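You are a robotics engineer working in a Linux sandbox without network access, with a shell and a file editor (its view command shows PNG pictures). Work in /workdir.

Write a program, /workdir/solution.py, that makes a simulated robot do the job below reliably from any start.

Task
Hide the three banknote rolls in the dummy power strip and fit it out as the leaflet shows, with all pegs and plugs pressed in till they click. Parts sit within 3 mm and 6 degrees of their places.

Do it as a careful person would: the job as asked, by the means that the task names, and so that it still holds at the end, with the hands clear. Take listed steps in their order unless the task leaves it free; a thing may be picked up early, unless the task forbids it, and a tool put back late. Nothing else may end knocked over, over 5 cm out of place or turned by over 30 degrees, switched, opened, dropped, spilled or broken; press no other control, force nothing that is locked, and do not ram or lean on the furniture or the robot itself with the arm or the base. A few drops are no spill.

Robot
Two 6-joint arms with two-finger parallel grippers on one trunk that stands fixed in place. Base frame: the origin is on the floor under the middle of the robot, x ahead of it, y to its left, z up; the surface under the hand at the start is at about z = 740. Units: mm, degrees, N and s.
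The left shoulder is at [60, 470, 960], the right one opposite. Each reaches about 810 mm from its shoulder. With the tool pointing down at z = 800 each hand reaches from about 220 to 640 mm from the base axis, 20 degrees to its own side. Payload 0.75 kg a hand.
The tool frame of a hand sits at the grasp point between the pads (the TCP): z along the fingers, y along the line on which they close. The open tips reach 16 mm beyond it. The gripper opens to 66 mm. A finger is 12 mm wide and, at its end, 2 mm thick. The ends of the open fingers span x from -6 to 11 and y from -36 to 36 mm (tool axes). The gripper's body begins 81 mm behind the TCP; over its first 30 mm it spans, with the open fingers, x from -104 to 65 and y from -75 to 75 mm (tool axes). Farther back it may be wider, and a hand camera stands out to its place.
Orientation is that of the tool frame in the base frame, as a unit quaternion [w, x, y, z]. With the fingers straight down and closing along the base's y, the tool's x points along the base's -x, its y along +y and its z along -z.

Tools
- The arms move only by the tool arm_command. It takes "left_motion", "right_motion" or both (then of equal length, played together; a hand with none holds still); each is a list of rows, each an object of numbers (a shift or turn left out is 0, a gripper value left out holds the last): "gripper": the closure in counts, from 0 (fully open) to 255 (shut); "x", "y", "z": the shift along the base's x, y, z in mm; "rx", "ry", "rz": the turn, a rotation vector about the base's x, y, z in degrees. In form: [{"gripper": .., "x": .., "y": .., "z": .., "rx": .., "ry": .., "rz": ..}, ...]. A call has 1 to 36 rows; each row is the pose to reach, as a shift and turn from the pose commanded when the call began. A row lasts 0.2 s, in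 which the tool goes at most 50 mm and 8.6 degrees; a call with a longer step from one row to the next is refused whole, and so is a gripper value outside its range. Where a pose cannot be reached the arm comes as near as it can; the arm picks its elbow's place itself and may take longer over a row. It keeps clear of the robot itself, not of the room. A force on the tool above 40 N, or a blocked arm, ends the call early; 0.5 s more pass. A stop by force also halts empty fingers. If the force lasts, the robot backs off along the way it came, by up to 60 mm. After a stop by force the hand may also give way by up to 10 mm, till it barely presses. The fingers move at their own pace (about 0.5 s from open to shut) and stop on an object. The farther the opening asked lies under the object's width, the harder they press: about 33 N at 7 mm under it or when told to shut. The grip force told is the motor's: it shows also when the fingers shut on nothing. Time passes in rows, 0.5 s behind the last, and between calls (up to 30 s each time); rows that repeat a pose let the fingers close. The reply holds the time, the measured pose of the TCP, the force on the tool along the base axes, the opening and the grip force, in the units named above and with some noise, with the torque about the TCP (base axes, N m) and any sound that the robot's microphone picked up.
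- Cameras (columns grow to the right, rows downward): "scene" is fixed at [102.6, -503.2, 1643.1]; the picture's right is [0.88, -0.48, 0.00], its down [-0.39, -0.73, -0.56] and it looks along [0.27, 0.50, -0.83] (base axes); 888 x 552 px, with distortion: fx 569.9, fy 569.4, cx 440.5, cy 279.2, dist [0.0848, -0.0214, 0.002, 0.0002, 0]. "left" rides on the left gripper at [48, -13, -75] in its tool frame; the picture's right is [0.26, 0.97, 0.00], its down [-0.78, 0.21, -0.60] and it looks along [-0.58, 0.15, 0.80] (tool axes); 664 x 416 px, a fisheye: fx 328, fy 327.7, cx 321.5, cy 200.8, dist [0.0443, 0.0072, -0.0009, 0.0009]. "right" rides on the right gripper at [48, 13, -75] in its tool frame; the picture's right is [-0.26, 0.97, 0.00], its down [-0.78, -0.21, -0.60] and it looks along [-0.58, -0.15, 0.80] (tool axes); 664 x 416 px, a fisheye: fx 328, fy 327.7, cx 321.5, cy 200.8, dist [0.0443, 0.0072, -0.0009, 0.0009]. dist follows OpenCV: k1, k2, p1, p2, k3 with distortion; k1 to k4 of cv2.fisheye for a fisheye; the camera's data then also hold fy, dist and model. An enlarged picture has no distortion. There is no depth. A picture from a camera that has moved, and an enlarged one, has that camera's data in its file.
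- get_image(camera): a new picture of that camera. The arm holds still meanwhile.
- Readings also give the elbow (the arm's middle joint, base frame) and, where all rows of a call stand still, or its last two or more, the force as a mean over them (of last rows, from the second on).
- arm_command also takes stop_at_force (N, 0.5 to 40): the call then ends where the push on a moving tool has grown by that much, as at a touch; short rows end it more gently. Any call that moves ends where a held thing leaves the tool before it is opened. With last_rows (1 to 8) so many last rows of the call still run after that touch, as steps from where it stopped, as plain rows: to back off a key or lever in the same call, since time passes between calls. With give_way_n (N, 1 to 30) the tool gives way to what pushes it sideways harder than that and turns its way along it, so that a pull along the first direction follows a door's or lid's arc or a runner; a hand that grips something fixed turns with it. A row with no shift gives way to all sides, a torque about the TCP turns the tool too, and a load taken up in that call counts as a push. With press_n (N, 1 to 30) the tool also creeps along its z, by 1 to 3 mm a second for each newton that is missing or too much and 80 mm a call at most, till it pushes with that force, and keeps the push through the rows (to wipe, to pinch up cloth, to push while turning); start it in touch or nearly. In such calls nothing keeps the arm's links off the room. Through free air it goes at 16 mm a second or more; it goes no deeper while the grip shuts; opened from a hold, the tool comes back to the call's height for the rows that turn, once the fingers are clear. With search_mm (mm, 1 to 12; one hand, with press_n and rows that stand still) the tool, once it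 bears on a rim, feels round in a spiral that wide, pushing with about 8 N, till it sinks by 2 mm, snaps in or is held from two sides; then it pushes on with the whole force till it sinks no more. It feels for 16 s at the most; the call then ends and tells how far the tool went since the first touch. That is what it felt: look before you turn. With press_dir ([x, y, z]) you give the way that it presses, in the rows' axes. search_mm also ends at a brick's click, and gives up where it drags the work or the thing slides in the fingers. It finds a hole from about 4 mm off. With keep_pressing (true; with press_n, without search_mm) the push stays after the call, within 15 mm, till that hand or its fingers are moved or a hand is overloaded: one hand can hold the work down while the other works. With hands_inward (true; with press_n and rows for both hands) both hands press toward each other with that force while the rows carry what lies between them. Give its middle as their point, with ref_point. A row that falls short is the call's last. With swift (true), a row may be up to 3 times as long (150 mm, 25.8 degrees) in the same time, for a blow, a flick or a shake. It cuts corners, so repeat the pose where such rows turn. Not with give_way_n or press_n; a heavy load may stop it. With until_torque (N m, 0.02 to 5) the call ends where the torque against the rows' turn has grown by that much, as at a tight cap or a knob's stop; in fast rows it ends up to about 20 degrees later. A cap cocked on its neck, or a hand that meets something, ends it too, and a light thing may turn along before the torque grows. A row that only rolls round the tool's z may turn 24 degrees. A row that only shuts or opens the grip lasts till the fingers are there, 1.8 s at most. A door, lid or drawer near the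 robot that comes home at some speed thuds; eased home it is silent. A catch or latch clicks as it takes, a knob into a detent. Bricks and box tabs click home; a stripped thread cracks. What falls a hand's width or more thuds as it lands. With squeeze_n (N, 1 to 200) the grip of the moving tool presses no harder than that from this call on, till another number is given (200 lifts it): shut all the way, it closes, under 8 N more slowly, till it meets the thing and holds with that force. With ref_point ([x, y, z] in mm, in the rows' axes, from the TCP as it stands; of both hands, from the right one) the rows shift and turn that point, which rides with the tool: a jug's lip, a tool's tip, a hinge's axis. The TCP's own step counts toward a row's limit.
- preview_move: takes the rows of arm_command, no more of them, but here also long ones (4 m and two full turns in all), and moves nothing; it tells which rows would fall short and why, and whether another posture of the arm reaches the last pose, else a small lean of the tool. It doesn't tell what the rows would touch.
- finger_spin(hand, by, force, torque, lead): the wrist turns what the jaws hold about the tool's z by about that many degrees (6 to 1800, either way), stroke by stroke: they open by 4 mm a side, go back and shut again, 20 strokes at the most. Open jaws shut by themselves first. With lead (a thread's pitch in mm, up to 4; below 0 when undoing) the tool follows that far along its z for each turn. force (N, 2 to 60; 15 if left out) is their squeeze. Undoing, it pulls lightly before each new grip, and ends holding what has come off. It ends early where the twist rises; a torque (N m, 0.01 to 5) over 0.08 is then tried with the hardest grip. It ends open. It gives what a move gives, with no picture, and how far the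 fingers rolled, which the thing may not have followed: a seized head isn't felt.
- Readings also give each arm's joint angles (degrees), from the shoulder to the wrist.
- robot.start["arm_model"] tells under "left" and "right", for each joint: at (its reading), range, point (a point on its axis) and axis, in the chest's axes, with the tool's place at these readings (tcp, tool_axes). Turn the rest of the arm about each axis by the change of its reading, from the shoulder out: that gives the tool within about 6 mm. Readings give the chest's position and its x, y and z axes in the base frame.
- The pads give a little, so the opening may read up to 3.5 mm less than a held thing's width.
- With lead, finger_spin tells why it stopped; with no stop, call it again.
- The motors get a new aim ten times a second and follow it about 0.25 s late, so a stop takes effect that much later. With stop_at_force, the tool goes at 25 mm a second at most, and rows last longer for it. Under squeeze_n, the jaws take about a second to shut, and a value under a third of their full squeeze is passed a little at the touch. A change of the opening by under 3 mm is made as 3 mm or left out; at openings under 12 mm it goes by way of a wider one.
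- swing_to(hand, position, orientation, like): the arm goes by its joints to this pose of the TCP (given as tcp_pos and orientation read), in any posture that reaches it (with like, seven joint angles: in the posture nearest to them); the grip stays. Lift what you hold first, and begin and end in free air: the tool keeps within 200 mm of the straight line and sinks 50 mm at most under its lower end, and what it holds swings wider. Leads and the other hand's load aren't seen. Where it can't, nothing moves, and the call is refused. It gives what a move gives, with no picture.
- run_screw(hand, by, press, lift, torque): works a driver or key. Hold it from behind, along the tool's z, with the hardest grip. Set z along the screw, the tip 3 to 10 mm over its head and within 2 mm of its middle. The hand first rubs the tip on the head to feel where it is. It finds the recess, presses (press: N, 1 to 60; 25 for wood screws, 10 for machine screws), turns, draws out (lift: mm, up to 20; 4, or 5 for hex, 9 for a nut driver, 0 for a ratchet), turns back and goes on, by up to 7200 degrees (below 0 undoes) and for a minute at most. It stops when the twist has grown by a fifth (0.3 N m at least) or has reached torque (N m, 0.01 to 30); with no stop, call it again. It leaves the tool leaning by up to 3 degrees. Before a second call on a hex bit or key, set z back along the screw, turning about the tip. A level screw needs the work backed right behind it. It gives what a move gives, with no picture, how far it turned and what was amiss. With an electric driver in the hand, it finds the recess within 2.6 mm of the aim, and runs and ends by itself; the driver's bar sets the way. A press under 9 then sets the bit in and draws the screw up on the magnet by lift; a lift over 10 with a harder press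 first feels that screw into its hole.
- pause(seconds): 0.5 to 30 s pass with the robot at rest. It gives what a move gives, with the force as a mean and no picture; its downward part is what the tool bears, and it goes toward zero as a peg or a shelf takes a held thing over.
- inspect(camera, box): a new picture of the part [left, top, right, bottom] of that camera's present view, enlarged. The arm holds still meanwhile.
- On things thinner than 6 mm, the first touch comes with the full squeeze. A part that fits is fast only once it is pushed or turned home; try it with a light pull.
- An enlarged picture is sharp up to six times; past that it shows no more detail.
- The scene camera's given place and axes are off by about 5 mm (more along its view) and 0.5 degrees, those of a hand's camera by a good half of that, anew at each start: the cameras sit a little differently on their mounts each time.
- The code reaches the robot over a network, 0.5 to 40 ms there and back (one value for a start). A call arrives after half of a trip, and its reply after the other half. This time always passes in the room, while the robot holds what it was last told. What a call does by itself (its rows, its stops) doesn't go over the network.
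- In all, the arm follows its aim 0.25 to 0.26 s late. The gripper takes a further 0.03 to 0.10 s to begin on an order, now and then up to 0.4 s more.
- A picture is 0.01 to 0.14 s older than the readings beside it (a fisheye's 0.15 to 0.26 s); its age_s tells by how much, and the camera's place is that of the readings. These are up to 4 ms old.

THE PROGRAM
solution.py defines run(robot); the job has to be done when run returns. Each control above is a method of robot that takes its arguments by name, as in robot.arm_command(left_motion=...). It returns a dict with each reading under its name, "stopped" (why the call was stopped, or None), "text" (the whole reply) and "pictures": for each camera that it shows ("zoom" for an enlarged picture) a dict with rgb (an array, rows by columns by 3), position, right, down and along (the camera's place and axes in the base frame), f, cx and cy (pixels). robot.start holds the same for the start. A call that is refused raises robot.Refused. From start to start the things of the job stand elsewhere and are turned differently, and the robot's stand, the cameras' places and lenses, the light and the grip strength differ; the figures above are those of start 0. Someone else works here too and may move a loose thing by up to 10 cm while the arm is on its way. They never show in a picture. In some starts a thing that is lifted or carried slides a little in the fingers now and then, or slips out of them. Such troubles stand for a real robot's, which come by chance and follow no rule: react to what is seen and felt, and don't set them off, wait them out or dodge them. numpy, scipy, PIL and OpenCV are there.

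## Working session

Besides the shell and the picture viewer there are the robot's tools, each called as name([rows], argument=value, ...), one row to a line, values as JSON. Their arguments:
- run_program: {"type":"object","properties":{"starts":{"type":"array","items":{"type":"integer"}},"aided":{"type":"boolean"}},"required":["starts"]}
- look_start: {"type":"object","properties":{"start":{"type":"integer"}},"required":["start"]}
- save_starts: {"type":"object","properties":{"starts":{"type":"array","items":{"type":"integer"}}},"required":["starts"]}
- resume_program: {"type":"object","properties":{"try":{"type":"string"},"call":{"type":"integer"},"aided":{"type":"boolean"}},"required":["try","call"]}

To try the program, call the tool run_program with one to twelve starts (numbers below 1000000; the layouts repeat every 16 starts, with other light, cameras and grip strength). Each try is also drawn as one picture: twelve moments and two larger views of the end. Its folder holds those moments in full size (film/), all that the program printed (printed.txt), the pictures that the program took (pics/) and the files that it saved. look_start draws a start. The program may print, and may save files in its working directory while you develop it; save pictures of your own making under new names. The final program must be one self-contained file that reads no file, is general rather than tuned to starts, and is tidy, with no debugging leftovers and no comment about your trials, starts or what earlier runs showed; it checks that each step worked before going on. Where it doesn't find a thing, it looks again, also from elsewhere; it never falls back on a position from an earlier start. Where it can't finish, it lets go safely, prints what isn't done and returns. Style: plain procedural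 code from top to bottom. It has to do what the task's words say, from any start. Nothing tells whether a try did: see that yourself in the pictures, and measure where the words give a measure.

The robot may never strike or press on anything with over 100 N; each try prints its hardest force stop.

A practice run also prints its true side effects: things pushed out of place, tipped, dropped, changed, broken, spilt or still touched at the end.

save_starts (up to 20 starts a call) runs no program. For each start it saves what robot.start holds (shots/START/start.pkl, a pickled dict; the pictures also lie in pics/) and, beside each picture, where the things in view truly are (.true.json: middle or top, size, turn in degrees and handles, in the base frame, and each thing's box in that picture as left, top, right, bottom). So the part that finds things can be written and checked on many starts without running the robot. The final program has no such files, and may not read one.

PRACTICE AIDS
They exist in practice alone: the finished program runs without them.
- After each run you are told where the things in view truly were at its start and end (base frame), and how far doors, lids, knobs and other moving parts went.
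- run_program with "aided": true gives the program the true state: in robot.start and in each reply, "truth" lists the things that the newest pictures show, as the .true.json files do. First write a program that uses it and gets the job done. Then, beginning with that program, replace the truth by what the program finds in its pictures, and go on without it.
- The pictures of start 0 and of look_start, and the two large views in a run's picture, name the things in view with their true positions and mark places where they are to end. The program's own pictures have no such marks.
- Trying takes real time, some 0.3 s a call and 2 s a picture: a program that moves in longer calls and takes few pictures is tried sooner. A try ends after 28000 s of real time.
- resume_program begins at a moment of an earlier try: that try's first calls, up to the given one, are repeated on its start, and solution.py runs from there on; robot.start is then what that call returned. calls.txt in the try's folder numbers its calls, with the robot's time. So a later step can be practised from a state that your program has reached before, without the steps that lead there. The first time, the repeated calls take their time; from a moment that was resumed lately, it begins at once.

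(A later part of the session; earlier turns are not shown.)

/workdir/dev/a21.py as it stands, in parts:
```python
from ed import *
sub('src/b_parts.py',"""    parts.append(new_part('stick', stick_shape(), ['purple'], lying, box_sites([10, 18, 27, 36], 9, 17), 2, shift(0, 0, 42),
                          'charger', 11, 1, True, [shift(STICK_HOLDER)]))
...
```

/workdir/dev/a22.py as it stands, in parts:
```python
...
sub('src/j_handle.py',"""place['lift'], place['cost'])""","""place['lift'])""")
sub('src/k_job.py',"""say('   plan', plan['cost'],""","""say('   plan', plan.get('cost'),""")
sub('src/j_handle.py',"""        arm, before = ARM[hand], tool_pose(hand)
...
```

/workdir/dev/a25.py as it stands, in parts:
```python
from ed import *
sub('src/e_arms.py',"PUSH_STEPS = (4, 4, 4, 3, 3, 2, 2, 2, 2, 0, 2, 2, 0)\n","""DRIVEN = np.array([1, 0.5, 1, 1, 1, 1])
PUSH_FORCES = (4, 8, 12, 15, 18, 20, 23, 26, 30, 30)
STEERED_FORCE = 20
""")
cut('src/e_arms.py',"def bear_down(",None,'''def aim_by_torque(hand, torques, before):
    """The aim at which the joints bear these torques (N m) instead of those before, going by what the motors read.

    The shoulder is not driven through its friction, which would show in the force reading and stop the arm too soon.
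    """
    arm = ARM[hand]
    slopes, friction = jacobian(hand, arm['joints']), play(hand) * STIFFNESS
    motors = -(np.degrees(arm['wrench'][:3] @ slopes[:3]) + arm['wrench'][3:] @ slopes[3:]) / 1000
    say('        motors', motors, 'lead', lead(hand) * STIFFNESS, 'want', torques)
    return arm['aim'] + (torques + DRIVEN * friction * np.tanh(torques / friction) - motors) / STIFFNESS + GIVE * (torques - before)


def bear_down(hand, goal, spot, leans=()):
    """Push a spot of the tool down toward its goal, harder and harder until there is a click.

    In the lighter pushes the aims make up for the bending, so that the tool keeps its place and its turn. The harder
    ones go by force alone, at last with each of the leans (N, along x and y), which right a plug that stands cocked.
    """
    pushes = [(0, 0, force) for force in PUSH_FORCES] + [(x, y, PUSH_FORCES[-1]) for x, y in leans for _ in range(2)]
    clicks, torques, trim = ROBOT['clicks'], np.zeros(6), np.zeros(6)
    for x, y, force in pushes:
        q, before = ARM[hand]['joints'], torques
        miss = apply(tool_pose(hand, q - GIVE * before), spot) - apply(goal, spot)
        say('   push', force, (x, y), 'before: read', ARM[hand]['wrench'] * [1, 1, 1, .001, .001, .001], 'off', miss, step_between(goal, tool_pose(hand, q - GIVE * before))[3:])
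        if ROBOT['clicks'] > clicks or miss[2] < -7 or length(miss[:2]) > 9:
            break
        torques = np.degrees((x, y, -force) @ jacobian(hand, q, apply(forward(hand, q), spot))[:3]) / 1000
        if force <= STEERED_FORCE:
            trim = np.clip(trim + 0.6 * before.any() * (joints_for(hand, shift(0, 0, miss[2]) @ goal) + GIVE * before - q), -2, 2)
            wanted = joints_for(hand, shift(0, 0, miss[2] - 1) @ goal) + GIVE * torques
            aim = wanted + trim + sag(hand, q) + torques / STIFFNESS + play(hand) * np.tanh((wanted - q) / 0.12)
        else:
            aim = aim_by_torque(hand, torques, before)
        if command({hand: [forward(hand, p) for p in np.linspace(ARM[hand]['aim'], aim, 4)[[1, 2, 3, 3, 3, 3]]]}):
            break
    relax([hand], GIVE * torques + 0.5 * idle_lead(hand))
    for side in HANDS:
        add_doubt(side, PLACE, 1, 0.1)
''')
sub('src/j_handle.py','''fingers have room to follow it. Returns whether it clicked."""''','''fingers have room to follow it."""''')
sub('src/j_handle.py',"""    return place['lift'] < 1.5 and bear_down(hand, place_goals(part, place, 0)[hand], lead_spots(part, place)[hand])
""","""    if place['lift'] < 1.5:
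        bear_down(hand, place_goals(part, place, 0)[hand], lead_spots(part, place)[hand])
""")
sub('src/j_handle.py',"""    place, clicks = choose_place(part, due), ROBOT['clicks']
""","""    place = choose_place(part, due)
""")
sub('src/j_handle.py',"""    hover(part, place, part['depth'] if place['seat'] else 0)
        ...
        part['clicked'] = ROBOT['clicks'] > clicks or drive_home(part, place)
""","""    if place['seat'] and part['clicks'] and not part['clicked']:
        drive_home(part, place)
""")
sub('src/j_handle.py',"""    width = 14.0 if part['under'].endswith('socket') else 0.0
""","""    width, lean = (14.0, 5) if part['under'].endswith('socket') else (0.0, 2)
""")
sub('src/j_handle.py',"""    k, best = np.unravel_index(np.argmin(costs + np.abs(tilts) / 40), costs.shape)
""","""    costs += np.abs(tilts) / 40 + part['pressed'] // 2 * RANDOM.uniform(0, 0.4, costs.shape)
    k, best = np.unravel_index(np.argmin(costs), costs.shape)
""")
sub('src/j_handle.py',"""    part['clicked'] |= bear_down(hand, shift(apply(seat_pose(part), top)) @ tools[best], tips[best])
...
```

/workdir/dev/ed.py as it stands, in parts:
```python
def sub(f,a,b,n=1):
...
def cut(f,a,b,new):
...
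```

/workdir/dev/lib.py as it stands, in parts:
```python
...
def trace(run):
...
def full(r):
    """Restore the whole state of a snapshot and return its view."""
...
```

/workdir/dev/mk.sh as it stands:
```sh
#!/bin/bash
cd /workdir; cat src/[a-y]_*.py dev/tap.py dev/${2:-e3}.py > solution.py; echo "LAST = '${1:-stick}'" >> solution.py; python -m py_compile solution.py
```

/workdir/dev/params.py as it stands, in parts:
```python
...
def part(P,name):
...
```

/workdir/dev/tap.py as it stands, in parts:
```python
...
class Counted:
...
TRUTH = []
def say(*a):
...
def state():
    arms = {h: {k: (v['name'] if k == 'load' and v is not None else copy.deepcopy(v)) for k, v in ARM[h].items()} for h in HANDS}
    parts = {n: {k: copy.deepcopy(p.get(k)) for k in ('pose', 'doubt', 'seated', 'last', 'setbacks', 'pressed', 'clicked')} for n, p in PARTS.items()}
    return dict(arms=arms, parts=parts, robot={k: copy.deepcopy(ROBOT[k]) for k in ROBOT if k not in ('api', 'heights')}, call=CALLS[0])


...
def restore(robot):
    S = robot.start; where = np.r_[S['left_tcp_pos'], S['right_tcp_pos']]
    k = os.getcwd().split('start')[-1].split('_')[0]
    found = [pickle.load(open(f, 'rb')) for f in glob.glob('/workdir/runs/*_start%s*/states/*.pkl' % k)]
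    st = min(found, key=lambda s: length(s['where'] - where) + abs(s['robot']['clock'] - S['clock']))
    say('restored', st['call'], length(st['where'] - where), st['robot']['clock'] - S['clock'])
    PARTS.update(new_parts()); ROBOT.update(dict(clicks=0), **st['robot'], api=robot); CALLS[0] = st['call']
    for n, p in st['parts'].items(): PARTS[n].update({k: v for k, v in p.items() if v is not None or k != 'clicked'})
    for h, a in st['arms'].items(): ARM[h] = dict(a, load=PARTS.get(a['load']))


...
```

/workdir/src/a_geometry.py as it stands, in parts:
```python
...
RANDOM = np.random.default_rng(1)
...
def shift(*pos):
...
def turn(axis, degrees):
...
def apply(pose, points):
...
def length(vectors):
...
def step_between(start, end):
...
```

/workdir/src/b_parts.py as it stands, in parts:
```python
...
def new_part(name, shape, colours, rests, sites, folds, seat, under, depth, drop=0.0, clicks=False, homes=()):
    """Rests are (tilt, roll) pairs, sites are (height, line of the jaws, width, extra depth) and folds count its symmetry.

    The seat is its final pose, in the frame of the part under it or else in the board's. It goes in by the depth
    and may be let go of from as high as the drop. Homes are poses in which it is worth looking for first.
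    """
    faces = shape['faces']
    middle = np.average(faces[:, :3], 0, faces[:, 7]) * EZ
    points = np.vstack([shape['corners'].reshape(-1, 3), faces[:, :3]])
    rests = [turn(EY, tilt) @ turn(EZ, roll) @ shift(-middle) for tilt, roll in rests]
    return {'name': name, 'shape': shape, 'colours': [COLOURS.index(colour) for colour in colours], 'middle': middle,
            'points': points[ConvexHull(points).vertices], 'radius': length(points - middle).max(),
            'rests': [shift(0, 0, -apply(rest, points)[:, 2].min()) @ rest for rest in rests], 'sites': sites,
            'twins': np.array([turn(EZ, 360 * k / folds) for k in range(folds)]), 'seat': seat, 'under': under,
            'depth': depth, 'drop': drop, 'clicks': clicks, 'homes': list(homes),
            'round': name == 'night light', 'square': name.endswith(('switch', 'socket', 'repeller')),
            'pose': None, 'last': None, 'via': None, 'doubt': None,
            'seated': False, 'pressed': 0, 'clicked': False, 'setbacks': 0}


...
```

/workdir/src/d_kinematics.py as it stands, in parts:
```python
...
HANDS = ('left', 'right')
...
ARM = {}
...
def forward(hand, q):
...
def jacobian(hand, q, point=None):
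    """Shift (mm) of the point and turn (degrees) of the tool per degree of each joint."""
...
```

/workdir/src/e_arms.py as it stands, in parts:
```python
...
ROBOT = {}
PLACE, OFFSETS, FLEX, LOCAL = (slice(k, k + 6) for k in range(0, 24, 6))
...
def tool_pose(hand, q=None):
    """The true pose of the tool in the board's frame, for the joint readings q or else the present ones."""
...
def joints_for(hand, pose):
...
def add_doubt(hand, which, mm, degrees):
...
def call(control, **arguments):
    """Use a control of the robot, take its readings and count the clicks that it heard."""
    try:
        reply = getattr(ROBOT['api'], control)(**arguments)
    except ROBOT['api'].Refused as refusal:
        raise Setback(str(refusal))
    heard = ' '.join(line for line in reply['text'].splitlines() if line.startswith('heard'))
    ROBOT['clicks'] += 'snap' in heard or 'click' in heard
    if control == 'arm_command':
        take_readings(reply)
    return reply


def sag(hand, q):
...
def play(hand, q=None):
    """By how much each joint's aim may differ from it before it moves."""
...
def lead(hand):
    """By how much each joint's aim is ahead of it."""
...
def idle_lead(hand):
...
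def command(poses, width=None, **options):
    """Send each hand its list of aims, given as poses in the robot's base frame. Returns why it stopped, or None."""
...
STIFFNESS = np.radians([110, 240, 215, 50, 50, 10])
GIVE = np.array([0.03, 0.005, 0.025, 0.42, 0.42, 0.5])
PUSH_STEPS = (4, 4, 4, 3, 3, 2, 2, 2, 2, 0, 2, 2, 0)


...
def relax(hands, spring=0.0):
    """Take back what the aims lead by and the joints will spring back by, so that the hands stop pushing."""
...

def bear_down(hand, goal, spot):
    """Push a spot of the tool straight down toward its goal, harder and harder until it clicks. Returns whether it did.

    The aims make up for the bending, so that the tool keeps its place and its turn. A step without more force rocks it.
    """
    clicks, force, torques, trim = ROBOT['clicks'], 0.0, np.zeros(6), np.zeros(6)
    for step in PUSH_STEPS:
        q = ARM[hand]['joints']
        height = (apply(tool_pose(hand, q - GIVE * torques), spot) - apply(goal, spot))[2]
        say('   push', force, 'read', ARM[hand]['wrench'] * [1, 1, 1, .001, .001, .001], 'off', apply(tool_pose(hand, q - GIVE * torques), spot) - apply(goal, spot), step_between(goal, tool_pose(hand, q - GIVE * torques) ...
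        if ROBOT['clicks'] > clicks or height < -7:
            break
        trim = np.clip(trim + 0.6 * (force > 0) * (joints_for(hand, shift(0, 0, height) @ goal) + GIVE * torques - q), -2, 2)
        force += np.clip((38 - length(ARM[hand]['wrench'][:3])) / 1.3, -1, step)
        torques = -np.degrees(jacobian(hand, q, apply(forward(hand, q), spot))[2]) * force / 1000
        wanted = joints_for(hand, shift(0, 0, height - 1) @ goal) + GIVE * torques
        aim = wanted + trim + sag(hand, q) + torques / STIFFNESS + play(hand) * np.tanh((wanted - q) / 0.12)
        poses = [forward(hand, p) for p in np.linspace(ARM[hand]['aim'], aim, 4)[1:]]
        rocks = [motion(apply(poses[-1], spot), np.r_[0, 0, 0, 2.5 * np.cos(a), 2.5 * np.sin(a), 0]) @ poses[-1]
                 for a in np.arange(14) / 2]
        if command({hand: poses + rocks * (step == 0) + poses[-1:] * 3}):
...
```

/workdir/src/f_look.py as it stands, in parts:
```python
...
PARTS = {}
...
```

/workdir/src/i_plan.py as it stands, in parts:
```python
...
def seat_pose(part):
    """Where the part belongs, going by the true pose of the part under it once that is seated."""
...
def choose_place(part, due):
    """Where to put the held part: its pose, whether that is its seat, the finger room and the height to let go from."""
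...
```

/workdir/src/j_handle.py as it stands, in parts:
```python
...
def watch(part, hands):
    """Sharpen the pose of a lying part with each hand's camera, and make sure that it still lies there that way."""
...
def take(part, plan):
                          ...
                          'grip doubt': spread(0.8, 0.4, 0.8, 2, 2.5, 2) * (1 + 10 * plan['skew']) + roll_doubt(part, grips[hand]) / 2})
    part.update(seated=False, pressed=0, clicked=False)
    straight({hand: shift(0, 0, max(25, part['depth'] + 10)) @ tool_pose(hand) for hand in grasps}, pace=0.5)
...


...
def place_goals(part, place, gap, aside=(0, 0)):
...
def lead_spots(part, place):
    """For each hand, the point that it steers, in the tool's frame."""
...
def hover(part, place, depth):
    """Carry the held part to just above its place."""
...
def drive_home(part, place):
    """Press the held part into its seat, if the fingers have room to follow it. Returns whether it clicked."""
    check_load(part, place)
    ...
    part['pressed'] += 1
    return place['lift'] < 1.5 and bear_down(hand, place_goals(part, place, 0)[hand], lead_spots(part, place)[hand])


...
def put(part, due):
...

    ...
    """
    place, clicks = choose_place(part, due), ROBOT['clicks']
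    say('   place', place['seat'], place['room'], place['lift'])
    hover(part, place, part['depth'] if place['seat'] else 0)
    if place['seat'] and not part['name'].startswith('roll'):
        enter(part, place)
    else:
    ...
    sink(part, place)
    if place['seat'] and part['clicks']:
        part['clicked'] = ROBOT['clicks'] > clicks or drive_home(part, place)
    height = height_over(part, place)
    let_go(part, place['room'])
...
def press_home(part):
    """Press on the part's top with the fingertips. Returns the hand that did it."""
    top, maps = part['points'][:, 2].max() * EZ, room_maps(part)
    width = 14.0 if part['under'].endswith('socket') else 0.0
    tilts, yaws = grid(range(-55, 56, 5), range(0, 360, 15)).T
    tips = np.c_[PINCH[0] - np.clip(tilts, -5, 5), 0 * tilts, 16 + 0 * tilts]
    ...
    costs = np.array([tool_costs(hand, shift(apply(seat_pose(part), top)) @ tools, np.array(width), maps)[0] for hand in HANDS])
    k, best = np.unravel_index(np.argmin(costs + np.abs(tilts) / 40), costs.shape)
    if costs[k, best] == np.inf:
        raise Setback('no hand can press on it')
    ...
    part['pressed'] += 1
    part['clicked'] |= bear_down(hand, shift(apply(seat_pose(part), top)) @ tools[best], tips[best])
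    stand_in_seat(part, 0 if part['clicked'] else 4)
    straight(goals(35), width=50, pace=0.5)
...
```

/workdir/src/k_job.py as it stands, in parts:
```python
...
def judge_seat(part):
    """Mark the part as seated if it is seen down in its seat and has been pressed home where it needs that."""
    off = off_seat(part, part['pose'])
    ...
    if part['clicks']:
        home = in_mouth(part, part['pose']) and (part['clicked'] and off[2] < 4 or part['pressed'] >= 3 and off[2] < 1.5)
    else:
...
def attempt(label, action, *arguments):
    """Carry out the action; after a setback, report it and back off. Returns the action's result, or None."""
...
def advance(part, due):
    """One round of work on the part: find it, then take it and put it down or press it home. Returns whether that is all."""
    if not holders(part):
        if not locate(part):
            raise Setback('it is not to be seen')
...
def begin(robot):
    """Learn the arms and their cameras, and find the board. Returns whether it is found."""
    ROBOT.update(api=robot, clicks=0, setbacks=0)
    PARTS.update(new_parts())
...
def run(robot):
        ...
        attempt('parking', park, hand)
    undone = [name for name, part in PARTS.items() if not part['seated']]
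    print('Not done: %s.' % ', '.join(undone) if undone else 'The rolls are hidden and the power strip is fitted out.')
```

```bash
cd /workdir/dev; cat > a26.py <<'EOF'
from ed import *
sub('src/e_arms.py',"PUSH_STEPS = (4, 4, 4, 3, 3, 2, 2, 2, 2, 0, 2, 2, 0)\n","""DRIVEN = np.array([1, 0.5, 1, 1, 1, 1])
PUSH_FORCES = (4, 8, 12, 15, 18, 20, 23, 26, 30, 30)
STEERED_FORCE = 20
""")
cut('src/e_arms.py',"def bear_down(",None,'''def aim_by_torque(hand, torques, before):
    """The aim at which the joints bear these torques (N m) instead of those before, going by what the motors read.

    The shoulder is not driven through all its friction, which would show in the force reading and stop the arm too soon.
    """
    arm = ARM[hand]
    slopes, friction = jacobian(hand, arm['joints']), play(hand) * STIFFNESS
    motors = -(np.degrees(arm['wrench'][:3] @ slopes[:3]) + arm['wrench'][3:] @ slopes[3:]) / 1000
    say('        motors', motors, 'lead', lead(hand) * STIFFNESS, 'want', torques)
    return arm['aim'] + (torques + DRIVEN * friction * np.tanh(torques / friction) - motors) / STIFFNESS + GIVE * (torques - before)


def bear_down(part, hand, goal, spot, leans=()):
    """Push a spot of the tool down toward its goal, harder and harder until the part clicks.

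    In the lighter pushes the aims make up for the bending, so that the tool keeps its place and its turn. The harder
    ones go by force alone, at last with each of the leans (N, along x and y), which right a plug that stands cocked.
    """
    pushes = [(0, 0, force) for force in PUSH_FORCES] + [(x, y, PUSH_FORCES[-1]) for x, y in leans for _ in range(2)]
    clicked, torques, trim = part['clicked'], np.zeros(6), np.zeros(6)
    for x, y, force in pushes:
        q, before = ARM[hand]['joints'], torques
        miss = apply(tool_pose(hand, q - GIVE * before), spot) - apply(goal, spot)
        say('   push', force, (x, y), 'before: read', ARM[hand]['wrench'] * [1, 1, 1, .001, .001, .001], 'off', miss, step_between(goal, tool_pose(hand, q - GIVE * before))[3:])
        if part['clicked'] > clicked or miss[2] < -7 or length(miss[:2]) > 9:
            break
        torques = np.degrees((x, y, -force) @ jacobian(hand, q, apply(forward(hand, q), spot))[:3]) / 1000
        if force <= STEERED_FORCE:
            trim = np.clip(trim + 0.6 * before.any() * (joints_for(hand, shift(0, 0, miss[2]) @ goal) + GIVE * before - q), -2, 2)
            wanted = joints_for(hand, shift(0, 0, miss[2] - 1) @ goal) + GIVE * torques
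            aim = wanted + trim + sag(hand, q) + torques / STIFFNESS + play(hand) * np.tanh((wanted - q) / 0.12)
        else:
            aim = aim_by_torque(hand, torques, before)
        if command({hand: [forward(hand, p) for p in np.linspace(ARM[hand]['aim'], aim, 4)[[1, 2, 3, 3, 3, 3]]]}):
            break
    say('   last read', ARM[hand]['wrench'] * [1, 1, 1, .001, .001, .001])
    relax([hand], GIVE * torques + 0.5 * idle_lead(hand))
    for side in HANDS:
        add_doubt(side, PLACE, 1, 0.1)
''')
sub('src/e_arms.py','''take its readings and count the clicks that it heard."""''','''take its readings and put a click that it heard down to the part in work."""''')
sub('src/e_arms.py',"""    ROBOT['clicks'] += 'snap' in heard or 'click' in heard
""","""    if ROBOT['work'] is not None:
        ROBOT['work']['clicked'] += 'snap' in heard or 'click' in heard
""")
sub('src/b_parts.py',"'clicked': False","'clicked': 0")
sub('src/j_handle.py',"pressed=0, clicked=False)","pressed=0, clicked=0)")
sub('src/j_handle.py','''fingers have room to follow it. Returns whether it clicked."""''','''fingers have room to follow it."""''')
sub('src/j_handle.py',"""    return place['lift'] < 1.5 and bear_down(hand, place_goals(part, place, 0)[hand], lead_spots(part, place)[hand])
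""","""    if place['lift'] < 1.5:
        bear_down(part, hand, place_goals(part, place, 0)[hand], lead_spots(part, place)[hand])
""")
sub('src/j_handle.py',"""    place, clicks = choose_place(part, due), ROBOT['clicks']
""","""    place = choose_place(part, due)
""")
sub('src/j_handle.py',"""    hover(part, place, part['depth'] if place['seat'] else 0)
""","""    hover(part, place, part['depth'] if place['seat'] else 0)
    part['clicked'] = 0
""")
sub('src/j_handle.py',"""    if place['seat'] and part['clicks']:
        part['clicked'] = ROBOT['clicks'] > clicks or drive_home(part, place)
""","""    if place['seat'] and part['clicks'] and not part['clicked']:
        drive_home(part, place)
""")
sub('src/j_handle.py',"""    width = 14.0 if part['under'].endswith('socket') else 0.0
""","""    width, lean = (14.0, 5) if part['under'].endswith('socket') else (0.0, 2)
""")
sub('src/j_handle.py',"""    k, best = np.unravel_index(np.argmin(costs + np.abs(tilts) / 40), costs.shape)
""","""    costs += np.abs(tilts) / 40 + part['pressed'] // 2 * RANDOM.uniform(0, 0.4, costs.shape)
    k, best = np.unravel_index(np.argmin(costs), costs.shape)
""")
sub('src/j_handle.py',"""    part['clicked'] |= bear_down(hand, shift(apply(seat_pose(part), top)) @ tools[best], tips[best])
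""","""    leans = ((0, lean), (0, -lean), (lean, 0), (-lean, 0))
    bear_down(part, hand, shift(apply(seat_pose(part), top)) @ tools[best], tips[best], leans)
""")
sub('src/k_job.py',"part['pressed'] >= 3 and off[2] < 1.5","part['pressed'] >= 6 and off[2] < 1.5")
sub('src/k_job.py','''    """Mark the part as seated if it is seen down in its seat and has been pressed home where it needs that."""''',
'''    """Mark the part as seated if it is seen down in its seat and, where it has to click, has done so or will not."""''')
sub('src/k_job.py','''put it down or press it home. Returns whether that is all."""
''','''put it down or press it home. Returns whether that is all."""
    ROBOT['work'] = part
''')
sub('src/k_job.py',"ROBOT.update(api=robot, clicks=0, setbacks=0)","ROBOT.update(api=robot, work=None, setbacks=0)")
sub('src/k_job.py',"if not part['seated']]\n    print('Not done","if not part['seated'] or part['clicks'] and not part['clicked']]\n    print('Not done")
sub('dev/tap.py',"if k not in ('api', 'heights')}","if k not in ('api', 'heights', 'work')}")
sub('dev/tap.py',"ROBOT.update(dict(clicks=0), **st['robot'], api=robot)","ROBOT.update(dict(work=None), **st['robot'], api=robot)")
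EOF
python a26.py && ./mk.sh resume e9 && echo ok; grep -n "def jacobian" -A12 ../src/d_kinematics.py; grep -n "^=== " ../runs/028_start9/log.txt | tail -5;  grep -n "^=== " ../runs/028_start14/log.txt | tail -5; sed -n 1048,1052p ../runs/028_start9/calls.txt | cut -c1-150
```

```text
ok
48:def jacobian(hand, q, point=None):
49-    """Shift (mm) of the point and turn (degrees) of the tool per degree of each joint."""
50-    pose, axes, points = chain(hand, q)
51-    lever = (pose[:3, 3] if point is None else point) - points
52-    return np.vstack([np.radians(np.cross(axes, lever)).T, axes.T])
53-
54-
55-def backward(hand, poses):
56-    """Joint angles (elbow up, wrist bent downward) for an array of tool poses."""
57-    arm, side = ARM[hand], SIDE[hand]
58-    wrist = poses[..., :3, 3] - arm['tool'] * poses[..., :3, 2] - arm['shoulder']
59-    level, span = np.hypot(wrist[..., 0], wrist[..., 1]), length(wrist)
60-    a, b = arm['upper'], arm['fore']
604:=== #871 adaptor clock 1532.7 cpu 131.6
663:=== #952 charger clock 1655.7 cpu 137.08
730:=== #1050 repeller clock 1828.6 cpu 144.68
871:=== #1246 stick clock 2152.0 cpu 155.25
929:=== #1329 end clock 2310.6 cpu 165.6
861:=== #1410 charger clock 2633.9 cpu 217.6
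886:=== #1495 charger clock 2848.0 cpu 246.65
913:=== #1582 charger clock 3072.7 cpu 274.9
939:=== #1669 charger clock 3293.1 cpu 305.65
964:=== #1703 end clock 3383.7 cpu 315.8
1048 1827.4 s arm_command
1049 1827.5 s get_image
1050 1828.6 s pause
1051 1831.8 s arm_command
1052 1831.8 s get_image
```

resume_program(try="028_start9", call=1050, aided=true)

```text
start 9: the program ran to its end; ended at 2122 s after 153 calls; force stops 1, the hardest at 40 N; side effects: none; picture: runs/033_start9/film.png
truly, at the start (base frame, mm): blue banknote roll middle [618.0, 345.0, 759.0], turned 0.0 degrees; blue banknote roll middle [558.0, 345.0, 759.0], turned 0.0 degrees; blue banknote roll middle [498.0, 345.0, 759.0], turned 0.0 degrees; socket deck middle [485.0, 100.0, 756.0], turned -90.0 degrees; switch insert middle [394.0, 374.0, 762.0], turned 6.0 degrees; red socket insert middle [538.0, 480.0, 760.0], turned 60.0 degrees; yellow socket insert middle [762.0, 402.0, 752.0], turned -134.0 degrees; green socket insert middle [384.0, 474.0, 760.0], turned 3.0 degrees; blue socket insert middle [416.0, 308.0, 760.0], turned 88.0 degrees; face frame middle [393.0, 100.0, 754.0], turned -90.0 degrees; locking peg middle [452.0, -300.0, 757.0], turned 160.0 degrees; locking peg middle [518.0, -251.0, 757.0], turned 81.0 degrees; phone charger middle [689.0, -214.0, 753.0], turned -10.0 degrees; mains adaptor middle [632.0, -280.0, 764.0], turned 54.0 degrees; night light middle [598.0, -93.0, 769.0], turned -175.0 degrees; mosquito repeller middle [348.0, -263.0, 768.0], turned 175.0 degrees
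truly, at the end (base frame, mm): socket deck middle [577.0, 100.0, 782.0], turned -90.0 degrees; switch insert middle [576.0, 208.0, 797.0], turned 90.0 degrees; red socket insert middle [577.0, 155.0, 795.0], turned -90.0 degrees; yellow socket insert middle [577.0, 101.0, 795.0], turned 90.0 degrees; blue socket insert middle [577.0, -8.0, 795.0], turned -91.0 degrees; face frame middle [577.0, 100.0, 796.0], turned -90.0 degrees; locking peg middle [577.0, 248.0, 791.0], turned 109.0 degrees; locking peg middle [577.0, -48.0, 792.0], turned -119.0 degrees; phone charger middle [577.0, 155.0, 819.0], turned -90.0 degrees; mains adaptor middle [577.0, 101.0, 822.0], turned 90.0 degrees; night light middle [577.0, 46.0, 819.0], turned -90.0 degrees; mosquito repeller middle [577.0, -8.0, 813.0], turned -91.0 degrees; usb lamp middle [577.0, 155.0, 867.0], turned -92.0 degrees
stick: it is not where it was
The rolls are hidden and the power strip is fitted out.
```

```bash
cd /workdir/dev; grep -v "  over\|  width \|   found" ../runs/033_start9/log.txt | sed 's/  */ /g' | cut -c1-200 | grep -A70 -m1 " push"
```

```text
 push 4 (0, 0) before: read [-22.49 -15.61 10.56 -0.26 0.2 0.23] off [ 0.85 0.9 10.94] [ 1.96 -2.11 -0.26]
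 push 8 (0, 0) before: read [-22.67 -12. 8.68 0.22 -0.26 -0.36] off [-0.13 0.52 7.53] [-0.28 0.02 -0.13]
 push 12 (0, 0) before: read [16.7 10.59 10.97 0.07 -0.03 0.18] off [-0.17 0.37 6.69] [ 0.54 -0.22 0.08]
 push 15 (0, 0) before: read [11.95 6.16 14.74 0.42 0.3 0.33] off [-0.27 0.67 6.72] [ 0.29 -0.03 0.02]
 push 18 (0, 0) before: read [23. 14.21 14.34 0.5 0.28 0.4 ] off [-0.28 0.63 5.16] [-0.11 -0.18 -0.11]
 #1092 arm_command None ['right hand out of reach, approached as far as the arm can: row 3 (row 3: joint 2 at its end (1 is at the shoulder); short by 6.0 mm and 1.0 degrees)', 'heard: snap']
 push 20 (0, 0) before: read [26.8 17.5 16.6 0.6 0.16 0.25] off [-0.81 -0.14 4.32] [-0.29 -0.13 -0.3 ]
 last read [26.8 17.5 16.6 0.6 0.16 0.25]
 there repeller 1.0 0.88
 off seat [-0.36 -0.74 -0.25 0.33 0.06 -0.3 ] 1
 check charger 0.88 0.93
 check adaptor 0.87 0.87
 check night light 0.97 0.75
 check repeller 0.97 0.9
=== #1104 stick clock 1933.7 cpu 7.34
stick 0 1933.7
 close stick 0.84 0.78
 off seat [-174.72 -416.51 -87.13 5.62 11.36 0.66] 0
 plan 3.84 8 9 [('right', ([-0.14, -0.64, -0.76]))] [-174.62 -362.69 13.85]
 there stick 0.88 0.09
 refit 0.39 [-3.81 0.03 1.64 -2.2 2.55 -2.41]
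 SETBACK it is not where it was
stick 1 1948.2
 close stick 0.88 0.88
 off seat [-169.91 -418.26 -84.66 1.85 2.33 -0.62] 0
 plan 3.83 8 9 [('right', ([-0.04, -0.68, -0.73]))] [-169.81 -364.44 16.32]
 there stick 0.88 0.55
 refit 0.73 [ 0.27 -0.19 0.15 -1.22 -2.57 1.5 ]
 there stick 0.84 0.61
 miss 0.6 [([ 0.46, -0.29, -0.88, -0.22, 0.24, -0.04])]
 widths [8.1] 9
 grip right 0.72 0.72 [-0.01 -0.32 0.19 0.88 0.29 0.8 ]
 place False 8 0.0
 grip right 0.59 0.59 [ 0.08 0.01 0.06 -0.19 0.19 0.08]
 grip right 0.46 0.46 [-0.01 0.04 0.06 -0.05 0.05 -0.09]
 grip right 0.37 0.37 [-0.01 -0.03 0.07 -0. 0.05 0.02]
stick 2 2015.4
 close stick 0.91 0.98
 off seat [-159.95 -152.6 -92.4 69.64 -68.41 -68.07] 0
 plan 1.28 8 9 [('left', ([ 0.77, 0.02, -0.64]))] [-159.85 -98.78 8.58]
 there stick 0.54 0.79
 there stick 0.83 0.62
 miss 0.11 [([ 0.14, -0.01, -0.17, 0.33, 0.31, -0.16])]
 widths [8.1] 9
 grip left 0.6 0.6 [-0.44 0.04 -0.22 0.22 0.49 -0.55]
 place True 8 0.0
 grip left 0.76 0.76 [-0.15 -0. -0.25 0.17 -0.53 -0.04]
 grip left 0.72 0.72 [ 0.03 0.01 -0.08 0.04 -0.05 -0.07]
 grip left 0.72 0.72 [-0.04 -0.01 -0.08 0.05 -0.13 -0.05]
 settle 0 [[-0.41 0.15 -0.67]] [-0.21 0.22]
 grip left 0.68 0.68 [ 0.01 -0.01 -0.04 0.05 -0.03 -0.04]
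 push 4 (0, 0) before: read [-15.72 6.59 4.16 -0.08 0.32 -0.2 ] off [ 0.84 -0.3 5.55] [-0.2 1.22 0.94]
 push 8 (0, 0) before: read [21.01 -7.3 0.19 -0.16 0.31 -0.17] off [-0.98 0.31 5.83] [ 0.14 -0.21 -0.23]
 push 12 (0, 0) before: read [-15.05 4.75 9.03 -0.19 -0.29 0.23] off [-0.26 -0.83 5.1 ] [-0.04 0.32 -0.02]
 #1190 arm_command None ['heard: snap']
 push 15 (0, 0) before: read [19.78 -8.82 5.76 -0.33 0.23 -0.14] off [-1.29 0.72 2.51] [ 0.41 -0.42 -0.2 ]
 last read [19.78 -8.82 5.76 -0.33 0.23 -0.14]
 there stick 0.64 0.69
 off seat [-0.48 0.03 0.75 0.04 -0.55 -0.12] 1
 check stick 0.94 0.5
UNDONE [] setbacks 3
=== #1203 end clock 2121.6 cpu 21.56
```

```bash
cd /workdir; ls -la --time-style=full-iso runs/033_start9 | cut -c30-120; ls -la --time-style=full-iso solution.py; grep -l "joint 2 at its end" runs/0[23]*/log.txt | wc -l; grep -h "at its end" runs/0[23][089]*/log.txt | sed 's/.*(row/(row/' | cut -c1-110 | sed 's/row [0-9]*//; s/short by.*//' | sort | uniq -c; sed -n 1236,1242p runs/028_start9/calls.txt; sed -n 995,1000p runs/028_start14/calls.txt; cat dev/lib.py
```

```text
  4096 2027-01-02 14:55:08.475181730 +0000 .
  4096 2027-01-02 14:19:17.335090999 +0000 ..
 28899 1970-01-01 00:00:00.000000000 +0000 calls.txt
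  4096 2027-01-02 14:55:08.443181729 +0000 film
383452 1970-01-01 00:00:00.000000000 +0000 film.png
  5056 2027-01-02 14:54:35.923180357 +0000 log.txt
  4096 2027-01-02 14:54:31.514113524 +0000 pics
    86 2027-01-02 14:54:35.367180334 +0000 printed.txt
127960 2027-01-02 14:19:17.343090999 +0000 solution.py
  4096 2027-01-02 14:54:35.923180357 +0000 states
052551 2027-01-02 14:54:31.683180179 +0000 trace.pkl
-rw-r--r-- 1 agent agent 127960 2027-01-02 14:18:24.817006652 +0000 solution.py
2
      2 (: joint 2 at its end (1 is at the shoulder); 
1236 2125.0 s arm_command
1237 2126.8 s arm_command
1238 2128.9 s arm_command
1239 2129.0 s get_image
1240 2133.1 s arm_command
1241 2138.7 s arm_command
1242 2138.7 s get_image
995 1749.2 s arm_command
996 1750.9 s arm_command
997 1753.0 s arm_command
998 1753.0 s get_image
999 1759.2 s arm_command
1000 1759.2 s get_image
import pickle,sys,glob,json,time,os
sys.path.insert(0,'/workdir/dev')
for _f in sorted(glob.glob('/workdir/src/[a-y]_*.py')):
    exec(compile(open(_f).read(),_f,'exec'))
np.set_printoptions(suppress=True,precision=2,linewidth=200)
def load(run):
    return pickle.load(open(f'/workdir/runs/{run}/log.pkl','rb'))
def draw(view,bodies,others=[],scale=1,box=None,gamma=1):
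    im=(255*(view['rgb'][...,::-1]/255)**gamma).astype(np.uint8); o=np.zeros(2)
    if box is not None:
        box=[max(0,int(b)) for b in box]; im=im[box[1]:box[3],box[0]:box[2]]; o=np.array(box[:2])
    im=cv2.resize(im,None,fx=scale,fy=scale,interpolation=cv2.INTER_CUBIC)
    if bodies:
      e=visible_edges(view,bodies,others)
      for u,ol in zip((project(view,e[:,:3])-o+.5)*scale-.5,e[:,7]):
        cv2.circle(im,(int(u[0]*16),int(u[1]*16)),14,(255,0,255) if ol else (0,255,255),-1,cv2.LINE_AA,4)
    return im
def crop(view,bodies,point,mm,size=360,others=[],gamma=1):
    u=project(view,np.array(point,float)); r=max(8,int(mm*pixels_per_mm(view,np.array(point,float)))); H,W=view['rgb'].shape[:2]
    u=np.clip(u,0,[W-1,H-1])
    return draw(view,bodies,others,size/(2*r),[u[0]-r,u[1]-r,u[0]+r,u[1]+r],gamma)
def shot(s):
    S=pickle.load(open(f'/workdir/shots/{s}/start.pkl','rb')); T=json.load(open(glob.glob(f'/workdir/shots/{s}/pics/*scene.true.json')[0]))['things']
    return S,T
from mont import mont
def trace(run):
    out=[]
    with open(glob.glob(f'/workdir/runs/{run}/trace.pkl')[0],'rb') as f:
        while True:
            try: out.append(pickle.load(f))
            except EOFError: return out
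def unpack(r):
    for h in HANDS: ARM[h]=dict(r['arms'][h],load=None)
    ROBOT.update(r['robot']); ROBOT.pop('heights',None)
    v=dict(r['view']); v['rgb']=cv2.imdecode(v.pop('png'),1).astype(np.float32); v['screens']=robot_bodies(r.get('hand') or 'scene')
    return v
def full(r):
    """Restore the whole state of a snapshot and return its view."""
    if not PARTS: PARTS.update(new_parts())
    for n,p in r['parts'].items(): PARTS[n].update(p)
    for h in HANDS: ARM[h]=dict(r['arms'][h],load=PARTS.get(r['arms'][h]['load']))
    ROBOT.update(r['robot']); ROBOT.pop('heights',None)
    if r['view'] is None: return None
    v=dict(r['view']); v['rgb']=cv2.imdecode(v.pop('png'),1).astype(np.float32); v['screens']=robot_bodies(v['camera'])
    return v
def overlay(r,scale=1,box=None,gamma=.75):
    v=full(r); im=draw(v,screens_for(),[],scale,box,gamma)
    cv2.putText(im,'#%d %s %s %s'%(r['call'],r['tag'],r.get('name',''),v['camera']),(4,14),0,.5,(0,255,0),1); return im
def things(r):
    T=r['truth']; return (T['things'] if isinstance(T,dict) else T) or []
def tru(r,*words):
    return [(t['name'].split()[-1],[t[k] for k in t if k not in ('name','box','size','handles')]) for t in things(r) if any(w in t['name'] for w in words)]
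```

```bash
cd /workdir/dev; cat > e11.py <<'EOF'


_bear, TURN = bear_down, [0]


def bear_down(part, hand, goal, spot, leans=()):
    global PUSH_FORCES
    TURN[0] += 1
    if TURN[0] == 1:
        return
    if TURN[0] == 2:
        keep, PUSH_FORCES = PUSH_FORCES, (4, 8, 12, 15, 18, 20)
        _bear(part, hand, shift(0, -6, 0) @ goal, spot)
        PUSH_FORCES = keep
        return
    _bear(dict(part), hand, goal, spot, leans)


def run(robot):
    robot = Counted(robot)
    restore(robot)
    ROBOT.setdefault('setbacks', 0)
    part = PARTS['repeller']
    for k in range(3):
        if k == 2 and part['seated']:
            ROBOT['work'] = part
            watch(part, [press_home(part)])
        else:
            attempt('x', advance, part, True)
        say('TRUTH', [(t['name'], t['centre'], t.get('tilt')) for t in (TRUTH[0]['things'] if isinstance(TRUTH[0], dict) else TRUTH[0]) if 'repeller' in t['name'] or 'blue socket' in t['name']], part['clicked'])
EOF
./mk.sh resume e11 && echo ok
```

```text
ok
```

resume_program(try="028_start9", call=1050, aided=true)

```text
start 9: the program ran to its end; ended at 1980 s after 79 calls; force stops 2, the hardest at 40 N; side effects: none; picture: runs/034_start9/film.png
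truly, at the start (base frame, mm): blue banknote roll middle [618.0, 345.0, 759.0], turned 0.0 degrees; blue banknote roll middle [558.0, 345.0, 759.0], turned 0.0 degrees; blue banknote roll middle [498.0, 345.0, 759.0], turned 0.0 degrees; socket deck middle [485.0, 100.0, 756.0], turned -90.0 degrees; switch insert middle [394.0, 374.0, 762.0], turned 6.0 degrees; red socket insert middle [538.0, 480.0, 760.0], turned 60.0 degrees; yellow socket insert middle [762.0, 402.0, 752.0], turned -134.0 degrees; green socket insert middle [384.0, 474.0, 760.0], turned 3.0 degrees; blue socket insert middle [416.0, 308.0, 760.0], turned 88.0 degrees; face frame middle [393.0, 100.0, 754.0], turned -90.0 degrees; locking peg middle [452.0, -300.0, 757.0], turned 160.0 degrees; locking peg middle [518.0, -251.0, 757.0], turned 81.0 degrees; phone charger middle [689.0, -214.0, 753.0], turned -10.0 degrees; mains adaptor middle [632.0, -280.0, 764.0], turned 54.0 degrees; night light middle [598.0, -93.0, 769.0], turned -175.0 degrees; mosquito repeller middle [348.0, -263.0, 768.0], turned 175.0 degrees
truly, at the end (base frame, mm): socket deck middle [577.0, 99.0, 782.0], turned -90.0 degrees; switch insert middle [576.0, 207.0, 797.0], turned 90.0 degrees; red socket insert middle [577.0, 153.0, 795.0], turned -90.0 degrees; yellow socket insert middle [576.0, 100.0, 795.0], turned 90.0 degrees; green socket insert middle [577.0, 45.0, 795.0], turned -90.0 degrees; blue socket insert middle [576.0, -9.0, 795.0], turned -90.0 degrees; face frame middle [577.0, 99.0, 796.0], turned -90.0 degrees; locking peg middle [577.0, 248.0, 791.0], turned 109.0 degrees; locking peg middle [577.0, -48.0, 792.0], turned -119.0 degrees; phone charger middle [577.0, 154.0, 819.0], turned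 -90.0 degrees; mains adaptor middle [576.0, 100.0, 822.0], turned 90.0 degrees; night light middle [577.0, 45.0, 819.0], turned -90.0 degrees; mosquito repeller middle [576.0, -9.0, 814.0], turned -90.0 degrees; usb lamp middle [408.0, -265.0, 778.0], turned -90.0 degrees; dummy power strip middle [577.0, 100.0, 763.0], turned -90.0 degrees; brown parts board middle [503.0, 100.0, 761.0], turned -90.0 degrees
```

```bash
cd /workdir/dev; grep -v "  over\|  width \|   found\|   grip\|settle" ../runs/034_start9/log.txt | sed 's/  */ /g' | cut -c1-220 | tail -70
```

```text
restored 1050 0.39 0.0
 close repeller 0.88 1.0
 off seat [-234. -252.53 -39.31 73.18 63.17 62.86] 0
 plan 2.75 8 40 [('right', ([-0.5 , 0.07, -0.86]))] [-234.65 -361.58 19.73]
 there repeller 0.91 0.9
 there repeller 0.88 0.87
 miss 1.17 [([ 1.01, 0.4 , 0.49, -0.15, -0.39, -0.03])]
 widths [38.9] 40
 place True 8 0.0
 there repeller 1.0 0.9
 off seat [ 0.18 0.52 12.4 0.58 0.29 0.32] 1
TRUTH [('blue socket insert', [577.0, -7.0, 795.0], 0), ('mosquito repeller', [577.0, -6.0, 825.0], 0)] 0
 close repeller 0.94 0.96
 off seat [-0.13 1. 11.71 0.43 -0.38 -0.28] 1
 thumb right -35.0 45.0 1.34
 there repeller 0.83 0.95
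 stands [ 0.05 0.97 11.8 0.44 -0.43 -0.25]
 touch [[0.86 0.59 1.69]]
 push 4 (0, 0) before: read [ 2.24 1.97 5.75 -0.22 0.21 -0.01] off [ 0.68 7.33 13.49] [ 0.03 -0.09 0.08]
 push 8 (0, 0) before: read [23.81 22.92 -0.44 -0.29 0.25 -0.03] off [-3.36 -1.45 8.99] [-0.45 0.78 0.21]
 push 12 (0, 0) before: read [-14.81 -12.92 9.94 0.32 -0.09 0.03] off [0.55 0.55 7.31] [ 0.24 -0.09 -0.37]
 push 15 (0, 0) before: read [19.27 17.72 13.9 0.26 -0.05 -0.08] off [-1.28 -0.19 6.19] [ 0.12 0.2 -0.24]
 push 18 (0, 0) before: read [-12.63 -10.57 16.11 0.51 -0.13 -0.16] off [-1.35 -0.13 6.68] [ 0.08 0.21 -0.08]
 push 20 (0, 0) before: read [-12.2 -9.6 18.66 0.54 -0.36 -0.1 ] off [-1.09 -0.08 7.53] [-0.04 0.17 0.1 ]
 last read [-7.04 -5.56 20.65 0.59 -0.19 -0.05]
 there repeller 0.71 0.89
 off seat [-0.38 0.03 2.37 3.33 -3.06 0.03] 2
TRUTH [('blue socket insert', [576.0, -8.0, 795.0], 0), ('mosquito repeller', [576.0, -9.0, 816.0], 4)] 0
 close repeller 1.02 0.94
 off seat [-1.07 -0.99 0.64 2.91 3.93 0.14] 2
 thumb right -35.0 30.0 1.44
 there repeller 0.68 0.87
 stands [-0.73 -1.14 2.62 2.53 1.74 -0.07]
 touch [[1.45 0.93 1.96]]
 push 4 (0, 0) before: read [19.2 18.91 1.95 -0.24 0.32 -0.13] off [ 1.62 -1.52 4.54] [ 1.42 -1.87 -0.45]
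 push 8 (0, 0) before: read [-15.76 -16.85 7.34 0.17 -0.19 0.05] off [ 0.3 -0.43 4.49] [-0.09 -0.01 0.36]
 push 12 (0, 0) before: read [18.46 17.83 15.07 -0.06 0.35 -0.08] off [-0.53 -0.32 4.89] [-0.11 -0.15 -0.23]
 push 15 (0, 0) before: read [-11.71 -11.95 13.96 0.47 -0.36 0.1 ] off [-0.85 -1.12 3.98] [-0.11 0.39 0.01]
 push 18 (0, 0) before: read [-1.62 -2.84 18.85 0.3 -0.22 0.04] off [ 0.1 -0.44 4.04] [0.12 0.05 0.05]
 push 20 (0, 0) before: read [-1.29 -3.47 20.2 0.57 -0.35 0.11] off [-0.01 -0.73 4.69] [ 0.01 0.07 -0.34]
 push 23 (0, 0) before: read [ -9.84 -12.15 20.93 0.39 -0.35 -0.02] off [ 0.11 -0.66 5.11] [-0.12 0.05 0.02]
 motors [ 1.68 13.31 5.64 0.86 -0.05 -0.12] lead [ 0.26 21.1 5.36 0.75 1.66 -0.01] want [ 0. 15.86 9.28 0.83 2.36 0. ]
 #1126 arm_command stopped in row 3 (right hand): the force on the tool passed its limit at 40 N (the readings are from after the stop); the commanded pose is now the measured one []
 last read [17.6 17.1 2. -0.18 0.31 -0.11]
 there repeller 0.34 0.95
 off seat [-0.38 0.2 0.08 2.39 0.12 -0.09] 3
TRUTH [('blue socket insert', [576.0, -9.0, 795.0], 0), ('mosquito repeller', [576.0, -9.0, 814.0], 2)] 0
```

```bash
cd /workdir/dev; export OMP_NUM_THREADS=1; cat > t18.py <<'EOF'
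from lib import *
T=trace('034_start9')
for r in T[-3:]:
    full(r); h='right'; q=ARM[h]['joints']; J=jacobian(h,q)
    Jm=np.vstack([np.degrees(J[:3])/1000,J[3:]])
    print(r['call'],r['tag'],q,'\n wrench',ARM[h]['wrench'],'\n lead',lead(h)*STIFFNESS,'\n fric',play(h)*STIFFNESS)
    print(Jm)
    print('full',-(np.linalg.inv(Jm.T)*play(h)*STIFFNESS).T)
    print('full pred',-np.linalg.inv(Jm.T)@(lead(h)*STIFFNESS))
    print('pinv pred',-np.linalg.pinv(Jm[:3].T)@(lead(h)*STIFFNESS))
EOF
python t18.py; ls ../runs/*/log.pkl
```

```text
1110 at [  47.53   53.84   40.3   -17.26   61.47 -145.4 ] 
 wrench [   5.75    6.31   -5.47  360.   -200.     80.  ] 
 lead [ 0.31 -5.99  1.68 -0.13  0.21 -0.03] 
 fric [0.35 6.11 1.97 0.13 0.24 0.04]
[[-0.45 -0.05 -0.13 -0.13 -0.1   0.  ]
 [ 0.48 -0.05 -0.14  0.11 -0.15 -0.  ]
 [ 0.   -0.66 -0.38 -0.05 -0.08 -0.  ]
 [ 0.   -0.74 -0.74  0.67 -0.72  0.47]
 [ 0.    0.68  0.68  0.74  0.63  0.13]
 [ 1.    0.    0.   -0.07 -0.3  -0.87]]
full [[  0.44  -0.4   -0.     0.07   0.08   0.05]
 [-27.7  -30.26   2.97   5.19  -4.54   2.14]
 [ 17.23  18.83   4.75  -3.4    3.45  -1.33]
 [ -0.16  -0.03  -0.06  -0.07  -0.15  -0.06]
 [ -0.86  -1.11  -0.65   0.38  -0.36   0.15]
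 [  0.1    0.01   0.04  -0.01   0.03   0.04]]
full pred [41.5  44.33  0.58 -7.5   7.25 -3.02]
pinv pred [12.09 10.48 -9.2 ]
1112 watch [ 44.79  58.6   35.06 -12.74  53.46  21.42] 
 wrench [  -4.39   -3.87    3.14 -240.    390.   -110.  ] 
 lead [-0.31  6.17  1.99  0.13 -0.21  0.03] 
 fric [0.35 6.3  1.99 0.13 0.24 0.04]
[[-0.46 -0.05 -0.13 -0.11 -0.1   0.  ]
 [ 0.52 -0.05 -0.13  0.11 -0.14  0.  ]
 [ 0.   -0.7  -0.41 -0.04 -0.11  0.  ]
 [ 0.   -0.7  -0.7   0.71 -0.7   0.51]
 [ 0.    0.71  0.71  0.7   0.68  0.26]
 [ 1.    0.    0.   -0.06 -0.22 -0.82]]
full [[  0.42  -0.42   0.     0.07   0.07   0.06]
 [-36.11 -35.84   3.26   5.7   -5.58   1.8 ]
 [ 22.37  22.2    4.64  -3.87   4.14  -1.11]
 [ -0.22  -0.01  -0.06  -0.08  -0.15  -0.1 ]
 [ -1.2   -1.32  -0.65   0.41  -0.42   0.12]
 [  0.11   0.     0.03  -0.01   0.03   0.05]]
full pred [-12.45 -11.4    8.37   1.21  -1.14   0.43]
pinv pred [-7.12 -5.74  9.7 ]
1129 watch [ 45.13  56.8   33.53 -12.6   55.34  21.04] 
 wrench [  -3.16   -4.02   -8.28  220.   -340.     60.  ] 
 lead [ 0.35 -6.29 -1.7  -0.13  0.21  0.04] 
 fric [0.35 6.29 2.   0.13 0.24 0.04]
[[-0.47 -0.03 -0.11 -0.11 -0.1   0.  ]
 [ 0.52 -0.03 -0.12  0.11 -0.13  0.  ]
 [ 0.   -0.7  -0.41 -0.04 -0.11  0.  ]
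 [ 0.   -0.71 -0.71  0.71 -0.69  0.53]
 [ 0.    0.71  0.71  0.71  0.69  0.27]
 [ 1.    0.    0.   -0.01 -0.22 -0.81]]
full [[  0.42  -0.42   0.     0.07   0.07   0.07]
 [-38.25 -38.42   0.31   6.17  -6.12   1.94]
 [ 23.61  23.72   6.46  -4.17   4.48  -1.2 ]
 [ -0.22  -0.01  -0.06  -0.07  -0.15  -0.1 ]
 [ -1.26  -1.39  -0.76   0.43  -0.44   0.13]
 [  0.11   0.     0.03  -0.01   0.03   0.05]]
full pred [17.82 16.63 -6.37 -2.11  2.17 -0.6 ]
pinv pred [ 8.05  6.58 -9.42]
../runs/003_start15/log.pkl
../runs/004_start14/log.pkl
../runs/004_start2/log.pkl
../runs/004_start7/log.pkl
../runs/004_start9/log.pkl
../runs/005_start0/log.pkl
../runs/005_start14/log.pkl
../runs/005_start9/log.pkl
../runs/006_start4/log.pkl
../runs/007_start4/log.pkl
../runs/008_start4/log.pkl
../runs/009_start4/log.pkl
../runs/013_start1/log.pkl
../runs/013_start3/log.pkl
../runs/014_start1/log.pkl
../runs/014_start3/log.pkl
```

```bash
cd /workdir/dev; grep -ln "ft_force\|mean force\|wrench" *.py; cat sysid7.py | head -50; cat t17.py | head -40
```

```text
a25.py
a26.py
camfit.py
e8.py
kin2.py
mock.py
sysid2.py
sysid3.py
t18.py
from sysid4 import *
from scipy.optimize import minimize
segs=[(h,Q[:36],A[:36],jacobian(h,Q[0]),np.abs(levers(h,Q[0])),np.array([sag(h,q) for q in Q[:36]])) for h,Q,P,a0,k,A in SEG]
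def errs(p,gain=None):
    w0,w1,creep,gain,thr=p[:6],p[6:12],p[12:18],p[18],p[19]; out=[]
    for h,Q,A,J,lev,S in segs:
        w=w0+w1*lev; c=np.zeros(6); R=[]
        for k in range(1,36):
            e=A[k]-Q[k-1]-S[k]-c; pred=e-e.clip(-w,w)+creep*e.clip(-w,w); dq=Q[k]-Q[k-1]
            if k>5: R.append(dq-pred)
            E=A[k]-Q[k]-S[k]-c
            m=np.clip((np.abs(dq)-creep*w)/thr,0,1)
            c=c+gain*(m*(E-np.sign(dq)*w*(1-creep))+(1-m)*(E-E.clip(-w,w)))
        out.append(np.array(R)@J[:3].T)
    return np.array(out)
p=np.r_[.18,.3,.3,.15,.27,.2, 0,.7,.2,0,0,0, .12,.03,.12,.05,.1,.1, .7,.15]
f=lambda p: np.mean(np.sqrt(np.sum(errs(p)**2*[1,1,.3],-1)))
print([s[4].round(1) for s in segs[:6]])
print(f(p),errs(p).std((0,1)))
r=minimize(f,p,method='Powell',options=dict(maxfev=2500)); p=r.x
print(f(p),errs(p).std((0,1)),np.median(np.abs(errs(p)),(0,1))); print(p[:6],p[6:12],p[12:18],p[18:])
from lib import *
for run,calls in (('028_start14',(962,998)),('028_start9',(1180,1194)),('029_start25',(994,1062)),('028_start8',(1214,))):
  T=trace(run)
  for c in calls:
    r=[r for r in T if r['call']==c][0]; full(r); hand=r['hand']; q=ARM[hand]['joints']
    S=jacobian(hand,q); S[:3]=np.degrees(S[:3]); fr=play(hand)*STIFFNESS
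    print(run,c,hand)
    for al in (0.2,0.35,0.5):
      out=[]; F=30
      for H in ((0,0),(0,5),(0,-5),(5,0),(-5,0)):
        load=np.r_[H,-F]@np.degrees(jacobian(hand,q,apply(forward(hand,q),PINCH))[:3])/1000
        w=-np.linalg.solve(S.T,load+fr*np.tanh(load/fr)*(1,al,1,1,1,1))*1000
        out.append(w[:3] if H==(0,0) else round(float(length(w[:3])),1))
      print('   ',al,out,round(float(length(out[0])),1))
```

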